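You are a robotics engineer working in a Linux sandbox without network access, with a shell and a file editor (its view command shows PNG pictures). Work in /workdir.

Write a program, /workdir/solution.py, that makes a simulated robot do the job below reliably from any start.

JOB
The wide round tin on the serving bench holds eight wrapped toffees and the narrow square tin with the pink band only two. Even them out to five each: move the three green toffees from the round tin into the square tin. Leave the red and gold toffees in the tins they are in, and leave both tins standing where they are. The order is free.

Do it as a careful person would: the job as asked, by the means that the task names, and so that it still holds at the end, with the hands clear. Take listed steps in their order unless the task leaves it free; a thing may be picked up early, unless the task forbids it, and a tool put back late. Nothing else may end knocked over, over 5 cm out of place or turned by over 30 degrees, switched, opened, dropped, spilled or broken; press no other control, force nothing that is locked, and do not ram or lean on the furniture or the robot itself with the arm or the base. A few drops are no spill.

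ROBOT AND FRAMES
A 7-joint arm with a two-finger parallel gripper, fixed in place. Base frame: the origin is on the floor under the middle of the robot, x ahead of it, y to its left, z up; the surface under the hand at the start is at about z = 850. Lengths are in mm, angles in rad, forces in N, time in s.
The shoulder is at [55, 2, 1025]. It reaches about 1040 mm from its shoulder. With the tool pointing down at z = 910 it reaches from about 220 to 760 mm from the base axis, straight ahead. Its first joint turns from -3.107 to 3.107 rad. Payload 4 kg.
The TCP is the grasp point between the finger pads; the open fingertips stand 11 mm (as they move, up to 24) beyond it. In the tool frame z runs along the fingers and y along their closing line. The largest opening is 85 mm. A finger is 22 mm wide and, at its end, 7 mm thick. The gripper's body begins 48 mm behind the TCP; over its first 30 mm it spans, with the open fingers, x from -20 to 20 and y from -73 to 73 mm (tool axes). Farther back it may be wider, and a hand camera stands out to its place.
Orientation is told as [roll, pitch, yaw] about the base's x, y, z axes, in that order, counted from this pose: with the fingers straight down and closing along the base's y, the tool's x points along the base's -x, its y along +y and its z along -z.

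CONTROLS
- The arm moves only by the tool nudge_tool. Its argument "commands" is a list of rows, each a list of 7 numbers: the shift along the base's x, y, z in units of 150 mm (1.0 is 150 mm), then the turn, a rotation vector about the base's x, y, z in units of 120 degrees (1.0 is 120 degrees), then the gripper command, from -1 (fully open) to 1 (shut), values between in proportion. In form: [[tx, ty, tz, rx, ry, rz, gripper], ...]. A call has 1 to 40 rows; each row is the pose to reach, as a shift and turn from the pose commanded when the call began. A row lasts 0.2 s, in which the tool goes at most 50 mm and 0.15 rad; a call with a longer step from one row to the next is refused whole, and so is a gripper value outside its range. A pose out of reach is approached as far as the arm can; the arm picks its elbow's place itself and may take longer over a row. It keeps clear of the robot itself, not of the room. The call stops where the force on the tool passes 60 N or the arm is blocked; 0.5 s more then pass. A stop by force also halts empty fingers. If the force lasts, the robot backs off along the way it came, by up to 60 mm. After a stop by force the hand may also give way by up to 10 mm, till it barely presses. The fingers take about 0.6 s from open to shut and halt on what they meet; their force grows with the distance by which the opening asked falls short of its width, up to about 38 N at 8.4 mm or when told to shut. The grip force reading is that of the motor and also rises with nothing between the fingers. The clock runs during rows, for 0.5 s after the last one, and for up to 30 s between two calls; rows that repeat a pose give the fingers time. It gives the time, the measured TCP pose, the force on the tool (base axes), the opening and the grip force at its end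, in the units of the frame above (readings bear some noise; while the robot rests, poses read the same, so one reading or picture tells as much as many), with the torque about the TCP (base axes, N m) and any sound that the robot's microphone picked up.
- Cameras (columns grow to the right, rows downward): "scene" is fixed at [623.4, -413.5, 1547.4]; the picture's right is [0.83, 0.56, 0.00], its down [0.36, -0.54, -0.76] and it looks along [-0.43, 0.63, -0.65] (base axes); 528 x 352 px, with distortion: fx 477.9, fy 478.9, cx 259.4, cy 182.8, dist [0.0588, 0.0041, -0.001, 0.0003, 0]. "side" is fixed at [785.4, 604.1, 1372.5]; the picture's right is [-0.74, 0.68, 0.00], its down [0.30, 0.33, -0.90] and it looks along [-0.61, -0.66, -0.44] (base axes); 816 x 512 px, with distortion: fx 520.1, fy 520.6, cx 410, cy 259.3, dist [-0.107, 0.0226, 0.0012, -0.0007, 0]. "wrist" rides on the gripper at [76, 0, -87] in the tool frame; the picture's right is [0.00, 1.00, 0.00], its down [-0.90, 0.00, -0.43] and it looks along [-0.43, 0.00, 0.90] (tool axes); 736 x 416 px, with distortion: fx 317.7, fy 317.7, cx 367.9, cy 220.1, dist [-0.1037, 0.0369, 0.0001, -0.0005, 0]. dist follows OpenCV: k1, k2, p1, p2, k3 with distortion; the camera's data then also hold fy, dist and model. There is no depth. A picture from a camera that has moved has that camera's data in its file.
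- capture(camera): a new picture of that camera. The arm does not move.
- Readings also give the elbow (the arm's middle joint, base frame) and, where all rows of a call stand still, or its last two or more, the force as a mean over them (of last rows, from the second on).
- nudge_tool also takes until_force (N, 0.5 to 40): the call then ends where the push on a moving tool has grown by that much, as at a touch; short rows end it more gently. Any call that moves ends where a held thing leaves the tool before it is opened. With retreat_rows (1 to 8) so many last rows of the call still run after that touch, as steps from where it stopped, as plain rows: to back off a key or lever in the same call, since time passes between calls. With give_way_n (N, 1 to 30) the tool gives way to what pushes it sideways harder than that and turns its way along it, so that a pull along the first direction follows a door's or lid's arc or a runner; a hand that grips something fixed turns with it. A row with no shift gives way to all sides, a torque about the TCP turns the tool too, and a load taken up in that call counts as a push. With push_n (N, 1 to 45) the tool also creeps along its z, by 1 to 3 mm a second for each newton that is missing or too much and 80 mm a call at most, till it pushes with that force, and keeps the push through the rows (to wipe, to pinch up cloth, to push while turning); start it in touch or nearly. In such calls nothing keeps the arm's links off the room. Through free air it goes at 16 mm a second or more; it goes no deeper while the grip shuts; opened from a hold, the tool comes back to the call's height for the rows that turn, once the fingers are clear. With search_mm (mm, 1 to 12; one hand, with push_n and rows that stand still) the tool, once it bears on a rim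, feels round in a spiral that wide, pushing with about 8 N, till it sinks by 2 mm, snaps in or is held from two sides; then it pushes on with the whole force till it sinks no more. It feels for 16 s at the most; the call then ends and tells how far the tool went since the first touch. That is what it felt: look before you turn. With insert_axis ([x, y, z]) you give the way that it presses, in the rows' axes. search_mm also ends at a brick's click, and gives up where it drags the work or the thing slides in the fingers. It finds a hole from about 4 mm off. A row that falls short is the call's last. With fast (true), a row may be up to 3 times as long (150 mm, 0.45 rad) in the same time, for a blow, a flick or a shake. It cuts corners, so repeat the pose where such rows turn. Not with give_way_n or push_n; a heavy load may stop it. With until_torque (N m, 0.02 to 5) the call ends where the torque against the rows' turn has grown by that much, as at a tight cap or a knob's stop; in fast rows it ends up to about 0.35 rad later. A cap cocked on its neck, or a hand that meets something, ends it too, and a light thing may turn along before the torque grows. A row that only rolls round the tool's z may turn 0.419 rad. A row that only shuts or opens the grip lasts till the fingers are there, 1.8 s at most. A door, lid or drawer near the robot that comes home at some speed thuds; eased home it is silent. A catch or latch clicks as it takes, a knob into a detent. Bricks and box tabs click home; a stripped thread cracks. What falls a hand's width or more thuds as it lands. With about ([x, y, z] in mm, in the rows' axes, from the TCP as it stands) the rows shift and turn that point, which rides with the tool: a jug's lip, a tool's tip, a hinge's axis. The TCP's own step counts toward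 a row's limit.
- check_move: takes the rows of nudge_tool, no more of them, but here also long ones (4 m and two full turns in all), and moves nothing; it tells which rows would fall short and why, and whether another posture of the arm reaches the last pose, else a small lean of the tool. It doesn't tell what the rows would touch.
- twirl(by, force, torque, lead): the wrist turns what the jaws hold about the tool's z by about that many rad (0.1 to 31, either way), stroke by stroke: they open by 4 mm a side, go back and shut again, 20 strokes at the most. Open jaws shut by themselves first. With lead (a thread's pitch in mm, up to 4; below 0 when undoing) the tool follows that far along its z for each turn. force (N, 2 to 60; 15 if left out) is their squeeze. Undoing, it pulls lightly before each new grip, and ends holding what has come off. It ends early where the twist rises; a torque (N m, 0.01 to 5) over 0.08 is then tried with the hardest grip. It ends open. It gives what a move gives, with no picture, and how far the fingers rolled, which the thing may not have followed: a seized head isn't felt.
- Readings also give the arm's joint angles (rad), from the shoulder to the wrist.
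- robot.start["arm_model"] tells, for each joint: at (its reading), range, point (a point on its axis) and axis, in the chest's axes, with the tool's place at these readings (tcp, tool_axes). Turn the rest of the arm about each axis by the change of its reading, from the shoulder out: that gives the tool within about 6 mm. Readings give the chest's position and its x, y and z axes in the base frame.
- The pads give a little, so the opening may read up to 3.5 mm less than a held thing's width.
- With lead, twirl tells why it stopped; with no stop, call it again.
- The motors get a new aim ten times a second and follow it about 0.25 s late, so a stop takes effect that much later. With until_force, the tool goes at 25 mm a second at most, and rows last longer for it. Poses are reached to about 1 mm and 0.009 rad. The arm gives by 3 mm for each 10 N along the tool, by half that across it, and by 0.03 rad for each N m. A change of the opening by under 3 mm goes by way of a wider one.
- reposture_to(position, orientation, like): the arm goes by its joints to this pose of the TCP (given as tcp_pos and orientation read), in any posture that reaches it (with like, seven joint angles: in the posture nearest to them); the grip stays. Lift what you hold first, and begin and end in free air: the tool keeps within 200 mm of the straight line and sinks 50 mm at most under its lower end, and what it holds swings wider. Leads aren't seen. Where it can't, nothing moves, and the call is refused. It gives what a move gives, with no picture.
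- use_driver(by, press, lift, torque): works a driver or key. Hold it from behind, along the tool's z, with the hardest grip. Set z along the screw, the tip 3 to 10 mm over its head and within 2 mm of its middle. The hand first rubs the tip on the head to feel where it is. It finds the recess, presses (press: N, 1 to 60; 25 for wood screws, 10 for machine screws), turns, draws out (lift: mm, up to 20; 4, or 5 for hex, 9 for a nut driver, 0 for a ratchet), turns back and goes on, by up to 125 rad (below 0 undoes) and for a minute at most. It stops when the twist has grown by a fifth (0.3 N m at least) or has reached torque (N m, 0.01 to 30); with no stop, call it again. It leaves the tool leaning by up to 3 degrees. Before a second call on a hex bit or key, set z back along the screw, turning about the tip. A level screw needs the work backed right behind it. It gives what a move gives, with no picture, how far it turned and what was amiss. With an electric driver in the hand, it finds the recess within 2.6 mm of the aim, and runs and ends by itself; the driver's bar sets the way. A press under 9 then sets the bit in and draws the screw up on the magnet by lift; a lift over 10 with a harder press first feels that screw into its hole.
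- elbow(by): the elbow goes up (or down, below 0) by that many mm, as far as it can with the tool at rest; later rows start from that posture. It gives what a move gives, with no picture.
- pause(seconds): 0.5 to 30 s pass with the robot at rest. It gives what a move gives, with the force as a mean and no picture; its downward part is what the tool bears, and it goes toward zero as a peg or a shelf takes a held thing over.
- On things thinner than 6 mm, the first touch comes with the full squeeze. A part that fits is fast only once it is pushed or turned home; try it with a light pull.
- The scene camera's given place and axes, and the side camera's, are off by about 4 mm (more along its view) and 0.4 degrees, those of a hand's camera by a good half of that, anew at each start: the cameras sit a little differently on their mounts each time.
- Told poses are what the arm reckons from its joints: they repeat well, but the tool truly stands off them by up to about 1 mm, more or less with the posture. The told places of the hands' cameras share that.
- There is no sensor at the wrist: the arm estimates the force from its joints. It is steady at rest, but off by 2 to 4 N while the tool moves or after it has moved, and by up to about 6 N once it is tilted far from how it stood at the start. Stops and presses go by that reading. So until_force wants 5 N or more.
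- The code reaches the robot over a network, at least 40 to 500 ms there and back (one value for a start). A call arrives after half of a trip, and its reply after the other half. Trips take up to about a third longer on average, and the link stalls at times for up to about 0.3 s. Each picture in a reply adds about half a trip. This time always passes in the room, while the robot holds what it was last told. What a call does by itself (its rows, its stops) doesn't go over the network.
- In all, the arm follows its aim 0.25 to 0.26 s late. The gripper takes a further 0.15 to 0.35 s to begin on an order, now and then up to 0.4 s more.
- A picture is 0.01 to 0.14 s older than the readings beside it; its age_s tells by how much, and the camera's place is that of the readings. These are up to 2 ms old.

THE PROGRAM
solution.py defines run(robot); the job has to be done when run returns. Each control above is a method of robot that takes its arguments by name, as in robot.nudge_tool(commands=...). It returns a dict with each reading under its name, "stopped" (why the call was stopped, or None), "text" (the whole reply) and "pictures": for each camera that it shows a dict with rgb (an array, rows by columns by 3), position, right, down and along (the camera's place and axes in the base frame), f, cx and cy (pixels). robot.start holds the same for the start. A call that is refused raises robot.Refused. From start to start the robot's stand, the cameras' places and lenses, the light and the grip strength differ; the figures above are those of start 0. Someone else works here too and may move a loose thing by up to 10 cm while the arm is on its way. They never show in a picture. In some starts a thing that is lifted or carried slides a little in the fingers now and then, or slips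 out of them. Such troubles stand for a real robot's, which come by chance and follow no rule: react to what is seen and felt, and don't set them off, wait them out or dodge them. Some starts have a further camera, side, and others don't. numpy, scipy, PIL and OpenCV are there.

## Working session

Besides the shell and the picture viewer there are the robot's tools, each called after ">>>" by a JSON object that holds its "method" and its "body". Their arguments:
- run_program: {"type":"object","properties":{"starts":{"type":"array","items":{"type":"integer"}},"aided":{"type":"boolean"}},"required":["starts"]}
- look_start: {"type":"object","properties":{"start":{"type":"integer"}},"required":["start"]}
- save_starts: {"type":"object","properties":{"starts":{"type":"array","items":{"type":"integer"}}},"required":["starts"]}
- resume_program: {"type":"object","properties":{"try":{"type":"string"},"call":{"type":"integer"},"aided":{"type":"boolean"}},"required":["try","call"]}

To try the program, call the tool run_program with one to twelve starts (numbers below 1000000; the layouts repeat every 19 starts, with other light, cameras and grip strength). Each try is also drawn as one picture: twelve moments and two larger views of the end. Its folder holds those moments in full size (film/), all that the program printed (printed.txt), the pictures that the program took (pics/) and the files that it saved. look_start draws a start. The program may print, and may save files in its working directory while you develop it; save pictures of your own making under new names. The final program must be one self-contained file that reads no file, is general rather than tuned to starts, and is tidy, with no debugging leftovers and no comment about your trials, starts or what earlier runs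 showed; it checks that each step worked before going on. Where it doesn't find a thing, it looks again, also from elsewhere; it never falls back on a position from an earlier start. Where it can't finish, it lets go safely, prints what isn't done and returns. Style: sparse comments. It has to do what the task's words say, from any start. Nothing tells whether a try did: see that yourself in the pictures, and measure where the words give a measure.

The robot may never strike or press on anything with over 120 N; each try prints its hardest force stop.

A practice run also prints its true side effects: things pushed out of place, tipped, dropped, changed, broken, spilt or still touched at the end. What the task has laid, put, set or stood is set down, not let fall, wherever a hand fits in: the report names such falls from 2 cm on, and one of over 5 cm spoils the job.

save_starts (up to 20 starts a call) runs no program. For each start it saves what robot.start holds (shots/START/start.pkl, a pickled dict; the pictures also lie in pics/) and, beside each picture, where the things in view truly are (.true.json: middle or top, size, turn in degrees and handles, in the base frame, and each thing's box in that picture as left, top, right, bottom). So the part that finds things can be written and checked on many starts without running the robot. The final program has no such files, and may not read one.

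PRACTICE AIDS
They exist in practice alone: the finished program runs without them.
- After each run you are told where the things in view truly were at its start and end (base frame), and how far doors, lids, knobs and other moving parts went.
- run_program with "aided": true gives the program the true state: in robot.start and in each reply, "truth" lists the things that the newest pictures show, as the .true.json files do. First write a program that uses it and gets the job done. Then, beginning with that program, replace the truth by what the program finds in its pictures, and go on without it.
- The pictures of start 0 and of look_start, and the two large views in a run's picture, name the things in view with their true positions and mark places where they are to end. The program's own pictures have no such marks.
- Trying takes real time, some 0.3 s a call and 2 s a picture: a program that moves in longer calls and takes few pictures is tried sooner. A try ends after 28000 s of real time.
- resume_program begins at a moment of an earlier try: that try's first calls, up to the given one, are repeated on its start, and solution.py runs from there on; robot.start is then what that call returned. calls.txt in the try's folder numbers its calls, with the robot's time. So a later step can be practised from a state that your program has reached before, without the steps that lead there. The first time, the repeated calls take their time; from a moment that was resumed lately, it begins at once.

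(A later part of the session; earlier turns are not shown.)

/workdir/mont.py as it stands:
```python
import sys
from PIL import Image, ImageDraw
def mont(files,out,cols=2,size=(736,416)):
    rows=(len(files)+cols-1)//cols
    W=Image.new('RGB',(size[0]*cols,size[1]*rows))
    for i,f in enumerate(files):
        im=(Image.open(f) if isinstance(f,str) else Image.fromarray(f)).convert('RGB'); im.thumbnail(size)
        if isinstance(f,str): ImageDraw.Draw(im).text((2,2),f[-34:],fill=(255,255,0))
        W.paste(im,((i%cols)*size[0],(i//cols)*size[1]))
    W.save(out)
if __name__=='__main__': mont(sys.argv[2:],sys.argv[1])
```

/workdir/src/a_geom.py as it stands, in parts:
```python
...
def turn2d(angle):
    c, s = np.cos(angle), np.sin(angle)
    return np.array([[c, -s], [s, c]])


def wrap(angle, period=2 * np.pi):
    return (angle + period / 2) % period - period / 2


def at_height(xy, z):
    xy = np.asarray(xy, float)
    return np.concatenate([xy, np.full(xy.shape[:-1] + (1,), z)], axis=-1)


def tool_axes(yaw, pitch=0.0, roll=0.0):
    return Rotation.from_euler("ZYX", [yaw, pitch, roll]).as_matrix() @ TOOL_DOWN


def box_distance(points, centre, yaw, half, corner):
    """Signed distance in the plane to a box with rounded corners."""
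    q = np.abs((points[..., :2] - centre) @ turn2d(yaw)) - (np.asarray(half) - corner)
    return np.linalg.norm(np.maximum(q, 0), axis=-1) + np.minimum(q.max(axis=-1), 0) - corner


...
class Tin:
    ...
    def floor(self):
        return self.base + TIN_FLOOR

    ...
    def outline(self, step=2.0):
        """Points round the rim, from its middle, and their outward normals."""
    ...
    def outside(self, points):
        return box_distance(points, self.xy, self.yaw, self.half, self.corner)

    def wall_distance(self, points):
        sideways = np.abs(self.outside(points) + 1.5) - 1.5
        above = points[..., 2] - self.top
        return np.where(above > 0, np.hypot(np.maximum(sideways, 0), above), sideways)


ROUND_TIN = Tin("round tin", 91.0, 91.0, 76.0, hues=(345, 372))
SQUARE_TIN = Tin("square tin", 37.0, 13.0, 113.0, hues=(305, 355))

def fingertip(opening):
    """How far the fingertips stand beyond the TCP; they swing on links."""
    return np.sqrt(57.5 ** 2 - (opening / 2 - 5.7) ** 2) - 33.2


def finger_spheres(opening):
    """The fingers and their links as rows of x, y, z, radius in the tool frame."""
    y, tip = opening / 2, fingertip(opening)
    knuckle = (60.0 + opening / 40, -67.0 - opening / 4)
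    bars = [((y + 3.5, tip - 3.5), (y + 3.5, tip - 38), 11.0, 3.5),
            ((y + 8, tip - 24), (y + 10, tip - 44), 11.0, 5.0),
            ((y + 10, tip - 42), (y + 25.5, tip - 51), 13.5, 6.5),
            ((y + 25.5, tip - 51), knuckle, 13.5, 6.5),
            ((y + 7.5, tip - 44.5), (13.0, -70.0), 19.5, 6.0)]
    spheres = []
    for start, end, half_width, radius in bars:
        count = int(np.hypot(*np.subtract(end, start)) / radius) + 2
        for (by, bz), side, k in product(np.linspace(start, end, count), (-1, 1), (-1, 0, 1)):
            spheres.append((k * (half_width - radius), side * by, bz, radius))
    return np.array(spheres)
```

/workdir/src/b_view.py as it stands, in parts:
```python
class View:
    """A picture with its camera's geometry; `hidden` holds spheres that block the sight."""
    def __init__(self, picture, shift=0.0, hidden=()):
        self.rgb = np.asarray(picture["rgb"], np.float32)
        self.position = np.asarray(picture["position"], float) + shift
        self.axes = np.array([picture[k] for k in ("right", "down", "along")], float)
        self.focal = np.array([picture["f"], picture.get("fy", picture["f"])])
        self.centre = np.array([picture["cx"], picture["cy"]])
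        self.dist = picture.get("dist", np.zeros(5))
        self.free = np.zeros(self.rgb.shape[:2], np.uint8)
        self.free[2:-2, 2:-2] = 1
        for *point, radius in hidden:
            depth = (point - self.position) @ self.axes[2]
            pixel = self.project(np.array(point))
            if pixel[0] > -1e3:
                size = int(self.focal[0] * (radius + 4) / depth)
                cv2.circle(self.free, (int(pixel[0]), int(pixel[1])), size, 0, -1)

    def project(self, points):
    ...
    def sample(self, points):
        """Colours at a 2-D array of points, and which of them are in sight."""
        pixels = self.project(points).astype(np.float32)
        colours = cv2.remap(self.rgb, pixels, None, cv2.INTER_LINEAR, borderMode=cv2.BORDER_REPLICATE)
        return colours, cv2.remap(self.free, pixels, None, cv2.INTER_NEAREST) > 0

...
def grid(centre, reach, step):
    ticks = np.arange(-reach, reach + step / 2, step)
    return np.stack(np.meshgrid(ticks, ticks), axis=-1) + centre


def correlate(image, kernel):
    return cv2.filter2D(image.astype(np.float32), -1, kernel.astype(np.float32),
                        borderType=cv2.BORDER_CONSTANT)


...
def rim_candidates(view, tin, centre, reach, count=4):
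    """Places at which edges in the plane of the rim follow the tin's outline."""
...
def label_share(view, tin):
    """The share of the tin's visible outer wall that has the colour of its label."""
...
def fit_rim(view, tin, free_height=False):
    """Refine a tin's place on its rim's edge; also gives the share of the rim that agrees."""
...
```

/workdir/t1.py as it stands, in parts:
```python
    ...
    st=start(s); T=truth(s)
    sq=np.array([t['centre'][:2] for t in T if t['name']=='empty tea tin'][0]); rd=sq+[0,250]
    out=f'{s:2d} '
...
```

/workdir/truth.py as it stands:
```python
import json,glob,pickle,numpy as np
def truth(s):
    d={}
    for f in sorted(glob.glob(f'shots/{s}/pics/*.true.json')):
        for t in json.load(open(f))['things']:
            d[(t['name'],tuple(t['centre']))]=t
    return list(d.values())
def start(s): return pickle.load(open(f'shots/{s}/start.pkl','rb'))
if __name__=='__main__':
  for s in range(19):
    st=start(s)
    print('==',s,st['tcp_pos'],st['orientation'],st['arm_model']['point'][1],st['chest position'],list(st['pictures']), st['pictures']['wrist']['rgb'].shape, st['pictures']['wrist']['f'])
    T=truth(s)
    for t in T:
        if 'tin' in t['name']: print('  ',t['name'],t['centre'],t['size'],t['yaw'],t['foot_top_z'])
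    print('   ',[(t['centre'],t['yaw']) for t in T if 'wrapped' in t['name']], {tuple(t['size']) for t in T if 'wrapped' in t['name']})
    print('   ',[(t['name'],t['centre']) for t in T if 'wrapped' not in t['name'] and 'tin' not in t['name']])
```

```bash
cd /workdir; cat > src/c_toffee.py <<'E'
@dataclass
class Toffee:
    xy: np.ndarray
    yaw: float
    floor: float

    @property
    def middle(self):
        return at_height(self.xy, self.floor + TOFFEE_HEIGHT / 2)


def in_sight(eye, points, tins):
    """Whether no tin's wall stands between the eye and each point."""
    clear = np.ones(points.shape[:-1], bool)
    for tin in tins:
        inside = tin.outside(points) < 0
        rise = (tin.top - points[..., 2:]) / (eye[2] - points[..., 2:])
        for share in np.linspace(0.1, 1, 10):
            clear &= (tin.outside(points + (eye - points) * rise * share) < 0) == inside
    return clear


def greenness(colours):
    red, green, blue = np.moveaxis(cv2.GaussianBlur(colours, (0, 0), 0.8), -1, 0)
    return np.clip(((green - np.maximum(red, blue)) / (green + 15) - 0.07) / 0.12, 0, 1)


def toffee_distance(points, xy, yaw):
    """Signed distance in the plane to a toffee: its body and the two twists of its wrapper."""
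    return np.minimum(box_distance(points, xy, yaw, (9.5, TOFFEE_WIDTH / 2), 3.0),
                      box_distance(points, xy, yaw, (TOFFEE_LENGTH / 2 + 1, 4.0), 1.0))


class Patch:
    """A piece of the floor that toffees lie on, redrawn as seen from straight above."""

    def __init__(self, view, centre, reach, floor, tins, holder=None):
        self.step = max(0.6, reach / 250)
        self.floor = floor
        self.cells = grid(centre, reach, self.step)
        points = at_height(self.cells, floor + TOFFEE_HEIGHT / 2)
        self.colours, self.seen = view.sample(points)
        self.seen &= in_sight(view.position, points, tins)
        for tin in tins:
            self.seen &= tin.outside(points) < -1 if tin is holder else tin.outside(points) > 0
        self.green = greenness(self.colours) * self.seen

    def greens(self, least=0.5, crowded=False):
        """Green toffees, best match first; green round about counts against one unless crowded."""
        window = grid(np.zeros(2), round(22 / self.step) * self.step, self.step)
        yaws = np.radians(np.arange(0, 180, 4))
        kernels = []
        for yaw in yaws:
            distance = toffee_distance(window, 0.0, yaw)
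            body, ring = distance < 0, (distance > 1.5) & (distance < 5)
            kernels.append(body / body.sum() - (0.3 if crowded else 0.8) * ring / ring.sum())
        green, found = self.green.copy(), []
        while len(found) < 2 * GREENS:
            scores = np.array([correlate(green, kernel) for kernel in kernels])
            k, row, col = np.unravel_index(scores.argmax(), scores.shape)
            if scores[k, row, col] < least:
                break
            found.append(Toffee(self.cells[row, col], yaws[k], self.floor))
            found[-1].score = float(scores[k, row, col])
            green[toffee_distance(self.cells, found[-1].xy, yaws[k]) < 1.5] = 0
        return found

    def things(self):
        """Cells whose colour stands out from the floor's."""
        if not self.seen.any():
            return self.seen
        colours = cv2.GaussianBlur(self.colours, (0, 0), 1.0) + 8
        chroma = colours / colours.sum(axis=-1, keepdims=True)
        odd = np.linalg.norm(chroma - np.median(chroma[self.seen], axis=0), axis=-1) > 0.19
        odd = ((odd | (self.green > 0.5)) & self.seen).astype(np.uint8)
        return cv2.morphologyEx(odd, cv2.MORPH_OPEN, np.ones((4, 4), np.uint8)) > 0


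E
cat > src/d_plan.py <<'E'
@dataclass
class Pose:
    position: np.ndarray
    yaw: float
    pitch: float = 0.0
    roll: float = 0.0

    @property
    def axes(self):
        return tool_axes(self.yaw, self.pitch, self.roll)

    def point(self, in_tool):
        return self.position + np.asarray(in_tool) @ self.axes.T

    def backed(self, distance):
        return replace(self, position=self.point([0, 0, -distance]))


PALM_SPHERES = np.array(
    [(0, y, -85, 22) for y in (-22, 0, 22)] + [(0, 0, z, 42) for z in (-125, -150, -175, -200)]
    + [(x, 0, z, 22) for x, z in ((82, -98), (-50, -82), (-50, -105))], float)


def clearance(pose, spheres, tins, backs=(0,)):
    """The least gap between the hand and the tins, at a pose and on the way to it."""
    centres = np.array([pose.backed(back).point(spheres[:, :3]) for back in backs])
    return min((tin.wall_distance(centres) - spheres[:, 3]).min() for tin in tins)


def grasp_styles():
    """Ways to take a toffee as (cost, turn, pitch, roll, slide, gap), the plainest first."""
    styles = []
    for across, skew, pitch, roll, slide, gap in product(
            (0, 1), (0, 0.25, -0.25, 0.5, -0.5), (0, 0.2, -0.2, 0.4, -0.4, 0.55, -0.55),
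            (0, 0.14, -0.14), (0, 5, -5), (7.0, 4.5)):
        cost = 3 * across + 4 * abs(skew) + 4 * abs(pitch) + 12 * abs(roll) + abs(slide) / 5 + (7 - gap) / 4
        styles.append((cost, across * np.pi / 2 + skew, pitch, roll, slide, gap))
    return sorted(styles)


def plan_grasp(toffee, clutter, tins, easy_yaw):
    """The plainest grasp that keeps clear of tins and neighbours, as (pose, opening), or None."""
    best, best_value = None, -np.inf
    for cost, turn, pitch, roll, slide, gap in grasp_styles():
        if -cost < best_value:
            break
        width = max(TOFFEE_LENGTH * abs(np.sin(turn)) + 8 * abs(np.cos(turn)),
                    18 * abs(np.sin(turn)) + TOFFEE_WIDTH * abs(np.cos(turn)))
        opening = width + 2 * gap
        hand = np.vstack([finger_spheres(opening), PALM_SPHERES])
        for flip in (0, np.pi):
            swing = wrap(toffee.yaw + turn + flip - easy_yaw)
            if abs(swing) > 2.3:
                continue
            pose = Pose(np.zeros(3), easy_yaw + swing, pitch, roll)
            lowest = 11 * abs(np.sin(pitch)) + (opening / 2 + 7) * abs(np.sin(roll))
            aim = at_height(toffee.xy + turn2d(pose.yaw)[:, 0] * slide, toffee.floor + lowest)
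            pose.position = aim - pose.point([0, 0, fingertip(opening)])
            room = clearance(pose, hand, tins, (0, 15, 30, 50, 75, 100))
            if room < 1:
                continue
            pads = [pose.point([0, side * (opening / 2 + 4), fingertip(opening)])[:2] for side in (-1, 1)]
            beside = min(box_distance(clutter, pad, pose.yaw, (11, 4), 1.0).min(initial=99) for pad in pads)
            hidden = not in_sight(pose.backed(40).point(CAMERA_IN_TOOL), toffee.middle, tins)
            value = -(cost + 0.3 * abs(swing) + 2 * max(0, 5 - room) + 2 * max(0, 2.5 - beside) + 3 * hidden)
            if value > best_value:
                best, best_value = (pose, opening), value
    return best


def plan_release(tin, patch, opening, easy_yaw):
    """The pose in the tin's mouth, as deep as the hand fits, over the freest part of its floor."""
    things = patch.things()
    weight = (things * np.where(patch.green > 0.5, 1.0, 3.0))[things] * patch.step ** 2
    hand = finger_spheres(opening)
    options = []
    for quarter, slide in product(range(4), (0, 8, -8, 15, -15)):
        swing = wrap(tin.yaw + quarter * np.pi / 2 - easy_yaw)
        if abs(swing) > 1.7:
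            continue
        yaw = easy_yaw + swing
        xy = tin.xy + turn2d(yaw)[:, 0] * slide
        depth = 0.0
        while depth < tin.height - 10:
            pose = Pose(at_height(xy, tin.top - depth + fingertip(opening)), yaw)
            if clearance(pose.backed(-1), hand, [tin]) < 3.5:
                break
            depth += 1
        overlap = weight @ np.clip(1 - toffee_distance(patch.cells[things], xy, yaw) / 3, 0, 1)
        options.append((overlap - 6 * depth - 4 * abs(slide) + 10 * abs(swing), pose))
    return min(options, key=lambda option: option[0])[1]


E
cat > src/e_arm.py <<'E'
class Trouble(Exception):
    """A step failed in a way that trying again will not mend."""


class Arm:
    def __init__(self, robot):
        self.robot = robot
        self.reading = robot.start
        self.yaw = self.reading["orientation"][2]
        self.asked_opening = self.opening
        self.camera_error = np.zeros(3)

    @property
    def opening(self):
        return float(self.reading["opening"])

    @property
    def pose(self):
        roll, pitch, yaw = self.reading["orientation"]
        return Pose(np.array(self.reading["tcp_pos"], float), self.yaw + wrap(yaw - self.yaw), pitch, roll)

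    def easy_yaw(self, xy):
        """The yaw at which the wrist would be in the middle of its range over this place."""
        here = self.pose
        bearing = np.arctan2(xy[1], xy[0]) - np.arctan2(here.position[1], here.position[0])
        return here.yaw - self.reading["joint angles"][6] + wrap(bearing)

    def move(self, target, opening=None, step=40.0, rest=1, **options):
        """Go straight to a pose; true if nothing stopped the move and the tool got there."""
        if opening is not None:
            self.asked_opening = opening
        grip = float(np.clip(1 - 2 * self.asked_opening / MAX_OPENING, -1, 1))
        start = self.pose
        begin, end = (np.r_[p.position, p.yaw, p.pitch, p.roll] for p in (start, target))
        count = int(max(np.linalg.norm((end - begin)[:3]) / step, np.linalg.norm((end - begin)[3:]) / 0.13)) + 1
        path = [Pose(p[:3], *p[3:]) for p in np.linspace(begin, end, count + 1)[1:]]
        leg = 20 if abs(target.yaw - start.yaw) > 2.5 else 36
        for first in range(0, count, leg):
            poses = path[first:first + leg] + [target] * (rest if first + leg >= count else 0)
            rows = [[*((p.position - start.position) / 150).tolist(),
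                     *(Rotation.from_matrix(p.axes @ start.axes.T).as_rotvec() / np.radians(120)).tolist(), grip]
                    for p in poses]
            self.reading = self.robot.nudge_tool(commands=rows, **options)
            self.yaw = (start.yaw + poses[-1].yaw) / 2
            self.yaw = self.pose.yaw
            if self.reading["stopped"]:
                return False
            start = poses[-1]
        return np.linalg.norm(self.pose.position - target.position) < 4

    def set_opening(self, opening):
        self.move(self.pose, opening, rest=3)

    def view_of(self, picture, on_hand):
        if not on_hand:
            return View(picture)
        pose, fingers = self.pose, finger_spheres(self.opening)
        hidden = np.c_[pose.point(fingers[:, :3]), fingers[:, 3]]
        return View(picture, pose.axes @ self.camera_error, hidden)

    def look(self, camera="wrist"):
        picture = self.robot.capture(camera=camera)["pictures"][camera]
        return self.view_of(picture, camera == "wrist")


E
cat > src/f_job.py <<'E'
class Job:
    def __init__(self, robot):
        self.arm = Arm(robot)
        self.cameras = list(robot.start["pictures"])
        self.round, self.square = replace(ROUND_TIN), replace(SQUARE_TIN)
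        self.tins = [self.round, self.square]
        self.square_floor = None
        self.taken_from = None
        self.delivered = 0

    @property
    def holding(self):
        return self.arm.asked_opening == 0 and self.arm.opening > 3

    @property
    def travel_z(self):
        return self.square.top + 60

    def rise(self):
        """Back out along the fingers to the height at which the hand clears both tins."""
        for _ in range(3):
            pose = self.arm.pose
            missing = self.travel_z - pose.position[2]
            if missing < 5:
                return
            self.arm.move(pose.backed(missing / -pose.axes[2, 2]), step=25, rest=0)
        if self.arm.pose.position[2] < self.travel_z - 10:
            raise Trouble("the hand cannot be raised")

    def travel(self, pose, opening=None):
        self.rise()
        return any(self.arm.move(pose, opening) for _ in range(2))

    def look_down(self, xy, eye_z, ahead=0.0, yaw=None):
        """A picture from over a place, which lies `ahead` of the camera's plumb line."""
        if yaw is None:
            easy = self.arm.easy_yaw(xy)
            yaw = easy + wrap(np.pi - easy)
        position = at_height(xy - turn2d(yaw)[:, 0] * ahead, eye_z) - tool_axes(yaw) @ CAMERA_IN_TOOL
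        self.travel(Pose(position, yaw))
        return self.arm.look()

    def look_over(self, tin, yaw=None):
        if tin.is_round:
            return self.look_down(tin.xy, tin.top + 260, 40, yaw)
        return self.look_down(tin.xy, tin.top + 175, 12, yaw)

    def guess(self, tin, views):
        """Likely places of a tin, by outline and label colour, summed over the pictures."""
        votes = []
        for n, view in enumerate(views):
            for score, trial in rim_candidates(view, tin, np.array([450.0, 0.0]), 550, 6):
                votes.append((n, score - 0.5 + 3 * min(label_share(view, trial), 0.1), trial))

        def support(trial):
            return sum(max([score for m, score, other in votes
                            if m == n and np.linalg.norm(other.xy - trial.xy) < 20], default=0)
                       for n in range(len(views)))

        places = []
        for _, score, trial in sorted(votes, key=lambda vote: -support(vote[2]) - vote[1]):
            if support(trial) > 0.35 and all(np.linalg.norm(trial.xy - p.xy) > 30 for p in places):
                places.append(trial)
        return places[:2]

    def measure(self, tin, view, reach):
        """Update a tin's place from a hand picture, if its rim shows within reach of the old one."""
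        score, trial = rim_candidates(view, tin, tin.xy, reach, 1)[0]
        agree, trial = fit_rim(view, trial)
        log("measure", tin.name, score, agree, trial.xy, trial.yaw)
        if score < 0.55 or agree < 0.6:
            return False
        tin.xy, tin.yaw = trial.xy, trial.yaw
        return True

    def settle_over(self, tin):
        """A picture from squarely over the tin, following it if it has been moved; else None."""
        for _ in range(3):
            expected = tin.xy
            view = self.look_over(tin)
            if not self.measure(tin, view, 130):
                return None
            if np.linalg.norm(tin.xy - expected) < 15:
                return view
        return None

    def survey(self, tin):
        """Find a tin, searching ever more widely, and give a picture from over it."""
        view = self.settle_over(tin) if tin.xy is not None else None
        for bearing in (0.0, 0.5, -0.5):
            if view:
                break
            lookout = self.look_down(450 * turn2d(bearing)[:, 0], BENCH_Z + 480, 60)
            fixed = [self.arm.look(camera) for camera in self.cameras if camera != "wrist"]
            for place in self.guess(tin, [lookout] + fixed):
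                tin.xy, tin.yaw = place.xy, place.yaw
                view = self.settle_over(tin)
                if view:
                    break
        if not view:
            raise Trouble(f"the {tin.name} was not found")
        return view

    def calibrate(self):
        """Measure the hand camera's offset: it turns with the hand, while the tin stays put."""
        for _ in range(3):
            self.survey(self.round)
            middle = self.arm.pose.yaw
            rows, seen = [], []
            for turn in (-1.3, 0.0, 1.3):
                view = self.look_over(self.round, middle + turn)
                if self.measure(self.round, view, 20):
                    rows.append(np.c_[np.eye(2), -self.arm.pose.axes[:2, :2]])
                    seen.append(self.round.xy)
            if len(seen) == 3:
                rows, seen = np.vstack(rows), np.hstack(seen)
                fit = np.linalg.lstsq(rows, seen, rcond=None)[0]
                log("calibrate", fit, np.abs(rows @ fit - seen).max())
                if np.abs(rows @ fit - seen).max() < 1.5 and np.linalg.norm(fit[2:]) < 12:
                    self.arm.camera_error[:2] += fit[2:]
                    self.round.xy = fit[:2]
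                    return

    def floor_of(self, tin, view):
        return Patch(view, tin.xy, tin.half * (1.0 if tin.is_round else 1.3), tin.floor, self.tins, tin)

    def patch_at(self, view, xy, reach):
        holder = self.round if self.round.outside(xy) < 0 else None
        return Patch(view, xy, reach, holder.floor if holder else self.round.base, self.tins, holder)

    def count_in_square(self):
        self.square_floor = self.floor_of(self.square, self.survey(self.square))
        found = self.square_floor.greens(0.3, crowded=True)
        log("square", [(t.xy, t.yaw, t.score) for t in found])
        return len(found)

    def spot(self, view, xy, reach):
        """The green toffee nearest to a place, with the cells that other things cover; else None."""
        patch = self.patch_at(view, xy, reach + 40)
        near = [t for t in patch.greens(0.4) if np.linalg.norm(t.xy - xy) < reach]
        log("spot", [(t.xy, t.yaw, t.score) for t in near])
        if not near:
            return None
        toffee = min(near, key=lambda t: np.linalg.norm(t.xy - xy))
        others = patch.things() & (toffee_distance(patch.cells, toffee.xy, toffee.yaw) > 4)
        return toffee, patch.cells[others]

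    def next_in_round(self):
        view = self.survey(self.round)
        found = self.floor_of(self.round, view).greens(0.4)
        log("round", [(t.xy, t.yaw, t.score) for t in found])
        return self.spot(view, found[0].xy, 10) if found else None

    def next_on_bench(self):
        """Search the bench between and round the tins, then check a find from close above."""
        middle = (self.round.xy + self.square.xy) / 2
        for shift in ((0, 0), (130, 0), (-100, 0), (0, -240), (0, 280), (130, -240), (130, 280)):
            view = self.look_down(middle + shift, self.round.base + 370, 50)
            for toffee in Patch(view, middle + shift, 280, self.round.base, self.tins).greens(0.4):
                found = self.spot(self.look_down(toffee.xy, self.travel_z + 90), toffee.xy, 25)
                if found:
                    return found
        return None

    def pick(self, toffee, clutter):
        """Close in on a toffee, looking again at each stage; true if it is then held and lifted."""
        arm = self.arm
        grasp = plan_grasp(toffee, clutter, self.tins, arm.easy_yaw(toffee.xy))
        log("grasp", grasp)
        if grasp is None:
            return False
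        pose, opening = grasp
        hover = pose.backed((self.travel_z - pose.position[2]) / -pose.axes[2, 2])
        if not self.travel(hover, opening):
            return False
        for stage in (pose.backed(40), None):
            view = arm.look()
            if in_sight(view.position, toffee.middle, self.tins):
                found = self.spot(view, toffee.xy, 6)
                if found is None or abs(wrap(found[0].yaw - toffee.yaw, np.pi)) > 0.45:
                    return False
                pose.position[:2] += found[0].xy - toffee.xy
                toffee = found[0]
            if stage and not arm.move(pose.backed(40), step=15):
                return False
        arm.move(pose.backed(14), step=10)
        arm.move(pose.backed(-6), step=2.5, rest=0, until_force=5)
        short = (pose.position - arm.pose.position) @ pose.axes[:, 2]
        log("touch", short)
        if short > 5:
            return False
        self.taken_from = arm.pose.backed(2.5)
        arm.move(self.taken_from, rest=0)
        arm.set_opening(0)
        if not 8 < arm.opening < TOFFEE_LENGTH + 5:
            arm.set_opening(opening)
            return False
        self.rise()
        return self.holding

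    def green_in_hand(self, view):
        pose = self.arm.pose
        across = grid(np.zeros(2), 8, 0.5) * (1.0, 0.6)
        colours, _ = view.sample(pose.point(at_height(across, fingertip(self.arm.opening) - 6)))
        log("hand", greenness(colours).mean())
        return greenness(colours).mean() > 0.1

    def deliver(self):
        """Let the held toffee go inside the square tin's mouth; true if that was done."""
        arm, tin = self.arm, self.square
        for _ in range(4):
            if not self.holding:
                return False
            opening = arm.opening + 7
            pose = plan_release(tin, self.square_floor, opening, arm.easy_yaw(tin.xy))
            log("release", pose)
            planned = tin.xy
            arrived = self.travel(replace(pose, position=at_height(pose.position[:2], self.travel_z)))
            if not self.holding:
                return False
            view = arm.look()
            self.green_in_hand(view)
            if arrived and self.measure(tin, view, 10) and np.linalg.norm(tin.xy - planned) < 6:
                tin.xy = planned
                arm.move(replace(pose, position=at_height(pose.position[:2], tin.top + 30)), step=15, rest=0)
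                arm.move(pose, step=5, until_force=6)
                if self.holding and arm.pose.position[2] < pose.position[2] + 12:
                    self.measure(replace(tin), arm.look(), 10)
                    arm.set_opening(opening)
                    self.rise()
                    return True
            self.count_in_square()
        raise Trouble("the hand could not be brought into the square tin")

    def work(self):
        arm = self.arm
        views = [arm.view_of(picture, name == "wrist") for name, picture in arm.reading["pictures"].items()]
        for tin in self.tins:
            for place in self.guess(tin, views)[:1]:
                tin.xy, tin.yaw = place.xy, place.yaw
        self.calibrate()
        for _ in range(12):
            inside = self.count_in_square()
            found = self.next_in_round()
            if found is None and inside < GREENS:
                found = self.next_on_bench()
            if found is None:
                break
            if self.pick(*found) and self.deliver():
                self.delivered += 1
        print("inside", inside, "delivered", self.delivered)


def run(robot):
    job = Job(robot)
    try:
        job.work()
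    except (Trouble, robot.Refused) as trouble:
        print("Not done:", trouble)
E
cat > src/z_debug.py <<'E'


import pickle as _pk
np.set_printoptions(precision=1, suppress=True, legacy='1.25')
def _fmt(a):
    if isinstance(a,(float,np.floating)): return '%.2f'%a
    if isinstance(a,(list,tuple)): return '('+' '.join(_fmt(x) for x in a)+')'
    if isinstance(a,Pose): return 'Pose'+_fmt([a.position,a.yaw,a.pitch,a.roll])
    return str(a)
def log(*a): print(' '.join(_fmt(x) for x in a))
class _Spy:
    def __init__(s,r): s.r=r; s.start=r.start; s.Refused=r.Refused; s.last=r.start; s.rec=[]; s.truth={}; s.n=0; s.note(r.start)
    def note(s,out):
        for t in out.get('truth') or []:
            if 'tin' in t['name']:
                k=(t['centre'],t['yaw'])
                if s.truth.get(t['name'])!=k: print('   TRUTH',t['name'],k)
                s.truth[t['name']]=k
    def nudge_tool(s,**k):
        o=s.last=s.r.nudge_tool(**k); s.n+=1
        print('   #%d mv'%s.n,o['time'],o['tcp_pos'],o['orientation'],'op',o['opening'],'q7',o['joint angles'][6],(o['stopped'] or '')[:90],[l for l in o['text'].split('\n') if 'sound' in l or 'hear' in l] or '')
        return o
    def capture(s,**k):
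        o=s.r.capture(**k); s.note(o); s.n+=1
        print('   #%d pic'%s.n,k['camera'],len(s.rec))
        s.rec.append(dict(cam=k['camera'],pic=o['pictures'][k['camera']],reading={a:s.last[a] for a in('tcp_pos','orientation','opening','joint angles','time')},truth=o.get('truth'),err=s.job.arm.camera_error.copy(),tins=[(None if t.xy is None else t.xy.copy(),t.yaw) for t in s.job.tins]))
        return o
_run=run; _init=Job.__init__
def _i(self,robot): _init(self,robot); robot.job=self
Job.__init__=_i
def run(robot):
    spy=_Spy(robot)
    try: _run(spy)
    finally: _pk.dump(spy.rec,open('rec.pkl','wb'))
E
cat > build.sh <<'E'
cat src/[a-f]_*.py > solution.py
[ "$1" = dev ] && cat src/z_debug.py >> solution.py
python3 -c "import ast;ast.parse(open('solution.py').read())"
E
sh build.sh dev
cat > t2.py <<'E'
import json,time
from solution import *
from PIL import Image
def load(f):
    p=json.load(open(f+'.json')); p['rgb']=np.array(Image.open(f+'.png').convert('RGB')); return p
P='runs/002_start0/pics/'
rd=replace(ROUND_TIN,xy=np.array([420.,250])); sq=replace(SQUARE_TIN,xy=np.array([420.,0]))
ims=[]
for n,op in(('002',85),('004',32),('007',32),('016',15),('018',15),('022',15),('040',85)):
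    p=load(P+n+'_wrist'); tcp=np.array(p['position'])-TOOL_DOWN@CAMERA_IN_TOOL
    f=finger_spheres(op); v=View(p,0,np.c_[f[:,:3]@TOOL_DOWN.T+tcp,f[:,3]])
    tin=rd if n<'010' else sq
    sc,t=rim_candidates(v,tin,tin.xy,20,1)[0]; ag,t2=fit_rim(v,t); ag3,t3=fit_rim(v,t,True)
    pa=Patch(v,tin.xy,tin.half*1.1,854,[rd,sq],tin); t0=time.time(); g=pa.greens(0.2)
    log(n,sc,ag,t2.xy,t2.yaw,ag3,t3.xy,t3.base,[(x.xy,x.yaw,x.score) for x in g],time.time()-t0)
    im=p['rgb'].copy(); im[v.free==0,2]+=60
    for u in v.project(at_height(t2.xy+t2.outline(4)[0],t2.top)): cv2.circle(im,(int(u[0]),int(u[1])),1,(255,255,0),-1)
    ims.append(im)
    if n=='002':
        t0=time.time(); oth=pa.things()&(toffee_distance(pa.cells,g[0].xy,g[0].yaw)>4); log(plan_grasp(g[0],pa.cells[oth],[rd,sq],3.0),time.time()-t0)
    if n in('016','040'): t0=time.time(); log(plan_release(sq,pa,22,3.0),time.time()-t0)
from mont import mont
mont([ims[i] for i in(0,1,4,5)],'/tmp/a.png')
f=finger_spheres(15)
for z in(950,946,942,938): print(z,clearance(Pose(np.array([420,0,z]),0),f,[sq]),clearance(Pose(np.array([420,0,z]),np.pi/4),f,[sq]))
E
python3 t2.py
```

```text
002 0.62 0.49 [413.  247.3] 0.00 0.86 [419.4 248.4] 840.35 (([403.9 223.1] 0.00 0.68) ([403.9 272.9] 0.00 0.64) ([445.9 247.1] 0.00 0.52)) 0.76
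(Pose([403.9 226.4 880.4] 3.14 0 0.14) 29.00) 0.05
004 0.32 0.34 [411.3 241.1] -0.00 0.36 [411.9 241. ] 849.63 (([404.5 272.9] 0.00 0.72) ([445.9 248.9] 0.00 0.67) ([403.9 224.3] 0.00 0.65)) 0.70
007 0.05 0.00 [413.  232.5] 0.00 0.00 [413.  232.5] 850.00 (([444.7 248.3] 0.00 0.80) ([403.9 223.7] 0.00 0.78) ([404.5 272.9] 0.00 0.76)) 0.70
016 0.85 0.39 [416.4  -0.3] -0.03 1.00 [419.8  -0.7] 837.98 () 0.09
Pose([405.    0.  951.1] 3.14 0.00 0.00) 0.04
018 0.77 0.60 [419.7   0. ] -0.03 0.93 [422.5  -1.5] 840.11 () 0.09
022 0.38 0.69 [405.7   0.3] -0.59 0.70 [405.2   0.9] 853.44 (([448.9  -0.5] 1.68 0.48)) 0.14
040 0.85 0.41 [416.3  -0.2] -0.03 1.00 [419.4  -0.9] 838.31 (([423.1  -2.3] 0.35 0.45)) 0.15
Pose([405.    0.  951.1] 3.14 0.00 0.00) 0.04
950 5.874232964430606 7.743389935870011
946 2.6266749097270647 4.783042905850982
942 -0.685186547057258 1.5920708514640811
938 -4.503350570990403 -0.528721735260107
```

View /tmp/a.png

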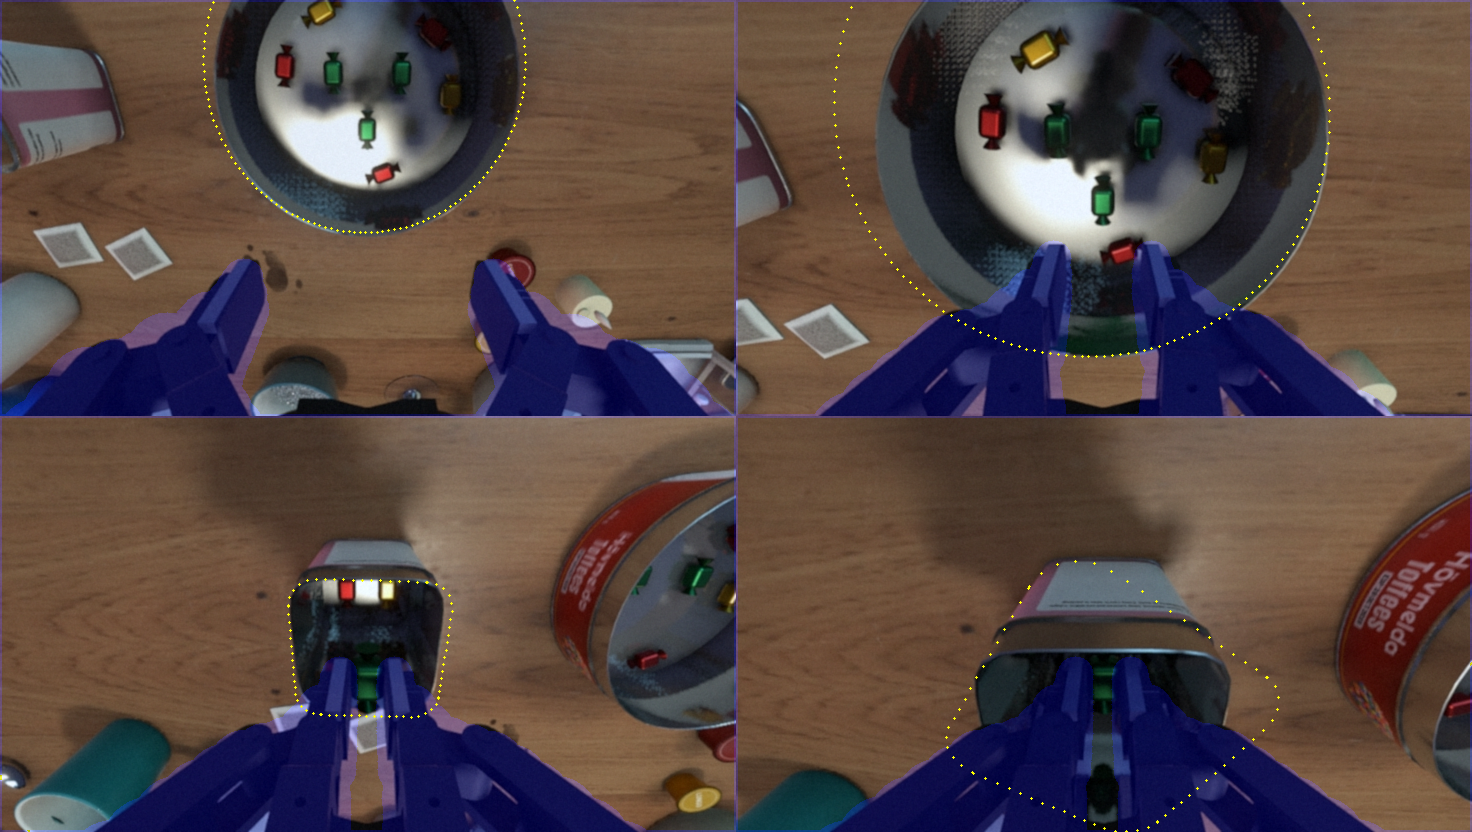

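```bash
cd /workdir; cat > t3.py <<'E'
import json,time
from solution import *
from truth import *
from PIL import Image
def load(f):
    p=json.load(open(f+'.json')); p['rgb']=np.array(Image.open(f+'.png').convert('RGB')); return p
P='runs/002_start0/pics/'
def vw(p,op):
    tcp=np.array(p['position'])-TOOL_DOWN@CAMERA_IN_TOOL
    f=finger_spheres(op); return View(p,0,np.c_[f[:,:3]@TOOL_DOWN.T+tcp,f[:,3]])
for tin,xy,L,halves in((ROUND_TIN,[420.,250],(('000',85),('002',85),('004',32)),(86,87,88,89)),(SQUARE_TIN,[420.,0],(('000',85),('016',15),('018',15),('022',15),('040',85)),(33,34,35,36))):
  for h in halves:
    out=[]
    for n,op in L:
        v=vw(load(P+n+'_wrist'),op)
        t=replace(tin,xy=np.array(xy),half=h,corner=h if tin.is_round else 13)
        ag,t=fit_rim(v,t,True); ag,t=fit_rim(v,t,True); out.append((ag,t.xy,t.top))
    log(h,out)
for c in(8,10,12,14,16):
    v=vw(load(P+'016_wrist'),15)
    t=replace(SQUARE_TIN,xy=np.array([420.,0]),half=34.5,corner=c); ag,t=fit_rim(v,t,True)
    print(c,ag,t.top,rim_candidates(v,t,t.xy,10,1)[0][0])
for tin,off,halves in((ROUND_TIN,[0,250],(86,87,88,89)),(SQUARE_TIN,[0,0],(33,34,35,36))):
  for h in halves:
    out=[]
    for s in range(19):
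        sq=np.array([t['centre'][:2] for t in truth(s) if t['name']=='empty tea tin'][0])+off
        v=vw(start(s)['pictures']['wrist'],85)
        t=replace(tin,xy=sq,half=h,corner=h if tin.is_round else 13)
        ag,t=fit_rim(v,t,True); ag,t=fit_rim(v,t,True)
        d=sq-v.position[:2]; d/=np.linalg.norm(d)
        if ag>0.7: out.append((t.top,(t.xy-sq)@d))
    log(h,len(out),np.median(out,0),np.std(out,0))
E
python3 t3.py
```

```text
86 ((0.86 [413.9 235.1] 934.99) (0.86 [418.6 248.5] 927.34) (0.99 [417.4 247.8] 924.20))
87 ((0.79 [415.2 238. ] 931.27) (0.86 [418.8 248.5] 925.12) (0.99 [417.9 247.8] 922.89))
88 ((0.81 [416.6 241. ] 927.69) (0.87 [418.9 248.5] 922.98) (0.99 [418.4 247.8] 921.55))
89 ((0.72 [417.9 244.2] 923.61) (0.86 [419.  248.5] 920.81) (0.95 [418.9 247.8] 920.28))
33 ((0.97 [410.6  -2.5] 974.25) (1.00 [419.   -0.8] 969.36) (0.93 [413.9  -1.5] 968.94) (0.00 [420.   0.] 963.00) (1.00 [418.9  -0.9] 969.56))
34 ((0.96 [414.1  -2.1] 965.88) (1.00 [419.2  -0.8] 964.82) (0.92 [416.   -1.5] 964.99) (0.00 [420.   0.] 963.00) (1.00 [419.   -0.9] 964.93))
35 ((0.97 [417.6  -1.6] 957.34) (1.00 [419.4  -0.8] 960.10) (0.92 [418.1  -1.5] 960.93) (0.00 [420.   0.] 963.00) (1.00 [419.1  -0.9] 960.42))
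36 ((0.96 [421.1  -1.1] 948.92) (1.00 [419.5  -0.8] 955.56) (0.93 [420.3  -1.5] 957.15) (0.00 [420.   0.] 963.00) (1.00 [419.3  -0.9] 955.72))
8 0.8415841584158416 961.695531962279 0.8797939419746399
10 0.9494949494949495 961.5296920580071 0.9013035893440247
12 1.0 962.0866445774005 0.912733793258667
14 1.0 962.7886312747174 0.9207869172096252
16 1.0 963.8640441899847 0.9173553586006165
86 19 [939.6 -13.3] [2.9 2.6]
87 19 [936.1 -10.2] [2.9 2.3]
88 19 [932.5  -6.8] [2.9 2.2]
89 19 [928.9  -3.3] [2.9 2.4]
33 11 [976.4 -13.1] [3.3 5.3]
34 11 [968.1  -5.5] [3.2 3.8]
35 11 [959.7  -0.6] [3.4 4.6]
36 11 [951.2   5.9] [3.6 7. ]
```

```bash
cd /workdir; sed -i 's/Tin("round tin", 91.0, 91.0, 76.0/Tin("round tin", 89.5, 89.5, 76.0/; s/Tin("square tin", 37.0, 13.0, 113.0/Tin("square tin", 35.3, 14.0, 113.0/; s/sideways = np.abs(self.outside(points) + 1.5) - 1.5/sideways = np.abs(self.outside(points)) - 1.8/' src/a_geom.py
cat src/[a-e]_*.py > solution.py; cat >> solution.py <<'E'
def run(robot):
    a=Arm(robot)
    def P(x,y,z,yaw=-np.pi): return Pose(np.array([x,y,z],float),yaw)
    def tin(name='tin of toffees'):
        r=robot.capture(camera='scene')
        return [t['centre'] for t in r['truth'] if t['name']==name][0]
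    rd=replace(ROUND_TIN,xy=np.array([420.,250])); sq=replace(SQUARE_TIN,xy=np.array([420.,0]))
    print(a.move(P(420,250,1020),29),a.reading['joint angles'],a.reading['tcp_pos'])
    a.move(P(420,250,895),29); 
    for y in(226,222,218,214,210):
        a.move(P(420,y,895),step=2); print(y,a.reading['tcp_pos'],tin(),round(clearance(a.pose,finger_spheres(29),[rd]),1))
    a.move(P(420,245,895)); a.move(P(420,245,1020))
    c=tin(); d=np.array(c[:2])-[420,250]
    # turn a red toffee by 60 degrees
    x,y=np.array([400,187.])+d
    a.move(Pose(np.array([x,y+62,1020]),-np.pi/2,0.4),42)
    a.move(Pose(np.array([x,y+9,881]),-np.pi/2,0.4),42,step=10,until_force=6); print(a.reading['tcp_pos'],a.reading['stopped'])
    a.move(Pose(np.array([x,y+12,883]),-np.pi/2-0.0,0.4),0,rest=4); print(a.opening)
    a.move(Pose(np.array([x,y+62,1020]),-np.pi/2,0.4))
    a.move(P(420,250,1020,-np.pi/2-1.2)); a.move(P(425+d[0],250+d[1],881,-np.pi/2-1.2),step=10,until_force=6); a.set_opening(40)
    a.move(P(425+d[0],250+d[1],1020,-np.pi/2-1.2)); a.look()
    # drop a green onto the red one in the square tin, from above the rim
    x,y=np.array([405,276.])+d
    a.move(P(x,y,1020),27); a.move(P(x,y,880),step=10); a.set_opening(0); a.move(P(x,y,1020)); 
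    a.move(P(432,-10,1020,-np.pi+0.7)); a.move(P(432,-10,985,-np.pi+0.7)); a.set_opening(23); a.move(P(330,0,1060)); a.look()
E
```

```text
(no output)
```

>>> {"method": "run_program", "body": {"starts": [3], "aided": true}}

```text
start 3: the program ran to its end; ended at 60 s after 34 calls; force stops 1, the hardest at 68 N; side effects: none; picture: runs/003_start3/film.png
truly, at the start (base frame, mm): wrapped toffee middle [448.0, 250.0, 860.0], turned 0.0 degrees; empty tea tin middle [420.0, 0.0, 906.0], turned 0.0 degrees; wrapped toffee middle [405.0, 276.0, 860.0], turned 0.0 degrees; wrapped toffee middle [405.0, 224.0, 860.0], turned 0.0 degrees; wrapped toffee middle [363.0, 217.0, 860.0], turned -63.0 degrees; wrapped toffee middle [400.0, 187.0, 860.0], turned -9.0 degrees; tin of toffees middle [420.0, 250.0, 888.0], turned 0.0 degrees; wrapped toffee middle [376.0, 299.0, 860.0], turned -130.0 degrees; wrapped toffee middle [420.0, 316.0, 860.0], turned 180.0 degrees; wrapped toffee middle [485.0, 264.0, 860.0], turned 111.0 degrees; tea bag middle [575.0, 10.0, 853.0]; coffee capsule middle [580.0, 390.0, 863.0], turned 25.0 degrees
truly, at the end (base frame, mm): wrapped toffee middle [449.0, 243.0, 860.0], turned 75.0 degrees; empty tea tin middle [420.0, 1.0, 906.0], turned 0.0 degrees; wrapped toffee middle [442.0, 14.0, 860.0], turned -74.0 degrees; wrapped toffee middle [407.0, 218.0, 860.0], turned 1.0 degrees; wrapped toffee middle [414.0, 20.0, 860.0], turned 22.0 degrees; wrapped toffee middle [418.0, -17.0, 860.0], turned -1.0 degrees; wrapped toffee middle [401.0, 181.0, 860.0], turned -8.0 degrees; wrapped toffee middle [364.0, 210.0, 860.0], turned -61.0 degrees; tea bag middle [565.0, -65.0, 853.0]; tea bag middle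 [575.0, 10.0, 853.0]; tin of toffees middle [419.0, 245.0, 888.0], turned 1.0 degrees; wrapped toffee middle [374.0, 293.0, 860.0], turned -128.0 degrees; mug middle [630.0, -140.0, 897.0], turned -110.0 degrees; wrapped toffee middle [417.0, 308.0, 860.0], turned 179.0 degrees; mug middle [610.0, -270.0, 897.0], turned -60.0 degrees; milk jug middle [730.0, 20.0, 900.0], turned -100.0 degrees
truly, parts that move: cream candle button slides from 0 (shut) to 2 (open) mm: -0 at the start, -0 to -0 on the way, -0 at the end; top serving bench drawer slides from 0 (shut) to 638 (open) mm: 0 at the start, 0 to 0 on the way, 0 at the end
True [0.698, 0.335, 0.133, 1.536, -0.049, 1.276, -0.555] [420.5, 250.1, 1019.6]
226 [420.1, 226.1, 895.0] [420.0, 250.0, 888.0] 13.7
222 [420.0, 221.8, 894.8] [420.0, 250.0, 888.0] 9.4
218 [420.2, 217.7, 895.3] [420.0, 250.0, 888.0] 6.1
214 [419.7, 214.3, 894.8] [420.0, 250.0, 888.0] 2.8
210 [419.7, 209.7, 895.6] [420.0, 247.0, 888.0] -1.1
[399.4, 203.1, 909.5] stopped in row 13: the force on the tool changed by as much as was asked; the commanded pose now lies on the row's line, as far along as the tool got
46.0
```

```bash
cd /workdir; python3 - <<'E'
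import re
def sub(f,a,b):
    s=open(f).read(); assert s.count(a)==1,(f,a,s.count(a)); open(f,'w').write(s.replace(a,b))
sub('src/a_geom.py','knuckle = (60.0 + opening / 40, -67.0 - opening / 4)','elbow, knuckle = (y + 27, tip - 51), (62.0 + opening / 40, -67.0 - opening / 4)')
sub('src/a_geom.py','((y + 10, tip - 42), (y + 25.5, tip - 51), 13.5, 6.5)','((y + 10, tip - 42), elbow, 13.5, 6.5)')
sub('src/a_geom.py','((y + 25.5, tip - 51), knuckle, 13.5, 6.5)','(elbow, knuckle, 13.5, 6.5)')
sub('src/f_job.py','''        score, trial = rim_candidates(view, tin, tin.xy, reach, 1)[0]
        agree, trial = fit_rim(view, trial)
        log("measure", tin.name, score, agree, trial.xy, trial.yaw)
        if score < 0.55 or agree < 0.6:
            return False
        tin.xy, tin.yaw = trial.xy, trial.yaw
        return True
''','''        lifts = (0,) if self.calibrated else (-6, 0, 6)
        score, trial = max((rim_candidates(view, replace(tin, base=tin.base + lift), tin.xy, reach, 1)[0]
                            for lift in lifts), key=lambda candidate: candidate[0])
        agree, trial = fit_rim(view, trial, free_height=True)
        log("measure", tin.name, score, agree, trial.xy, trial.yaw, trial.base)
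        if score < 0.5 or agree < 0.6 or abs(trial.base - tin.base) > 15:
            return None
        tin.xy, tin.yaw = trial.xy, trial.yaw
        return trial
''')
sub('src/f_job.py','''                if self.measure(self.round, view, 20):
                    rows.append(np.c_[np.eye(2), -self.arm.pose.axes[:2, :2]])
                    seen.append(self.round.xy)
''','''                rim = self.measure(self.round, view, 20)
                if rim:
                    rows.append(np.c_[np.eye(2), -self.arm.pose.axes[:2, :2]])
                    seen.append(rim.xy)
                    sinks.append(rim.base - self.round.base)
''')
sub('src/f_job.py','rows, seen = [], []','rows, seen, sinks = [], [], []')
sub('src/f_job.py','''                    self.arm.camera_error[:2] += fit[2:]
''','''                    self.arm.camera_error += (*fit[2:], np.median(sinks))
                    self.calibrated = True
''')
sub('src/f_job.py','''        self.delivered = 0
''','''        self.delivered = 0
        self.calibrated = False
''')
sub('src/d_plan.py','''(0, 1), (0, 0.25, -0.25, 0.5, -0.5), (0, 0.2, -0.2, 0.4, -0.4, 0.55, -0.55),
            (0, 0.14, -0.14), (0, 5, -5), (7.0, 4.5)):''','''(0, 1), (0, 0.2, -0.2, 0.45, -0.45), (0, 0.12, -0.12, 0.25, -0.25, 0.4, -0.4, 0.55, -0.55),
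            (0, 0.07, -0.07, 0.14, -0.14), (0, 5, -5), (6.0, 4.0)):''')
sub('src/d_plan.py','abs(slide) / 5 + (7 - gap) / 4','abs(slide) / 3 + (6 - gap) / 4')
E
sh build.sh dev
```

```text
(no output)
```

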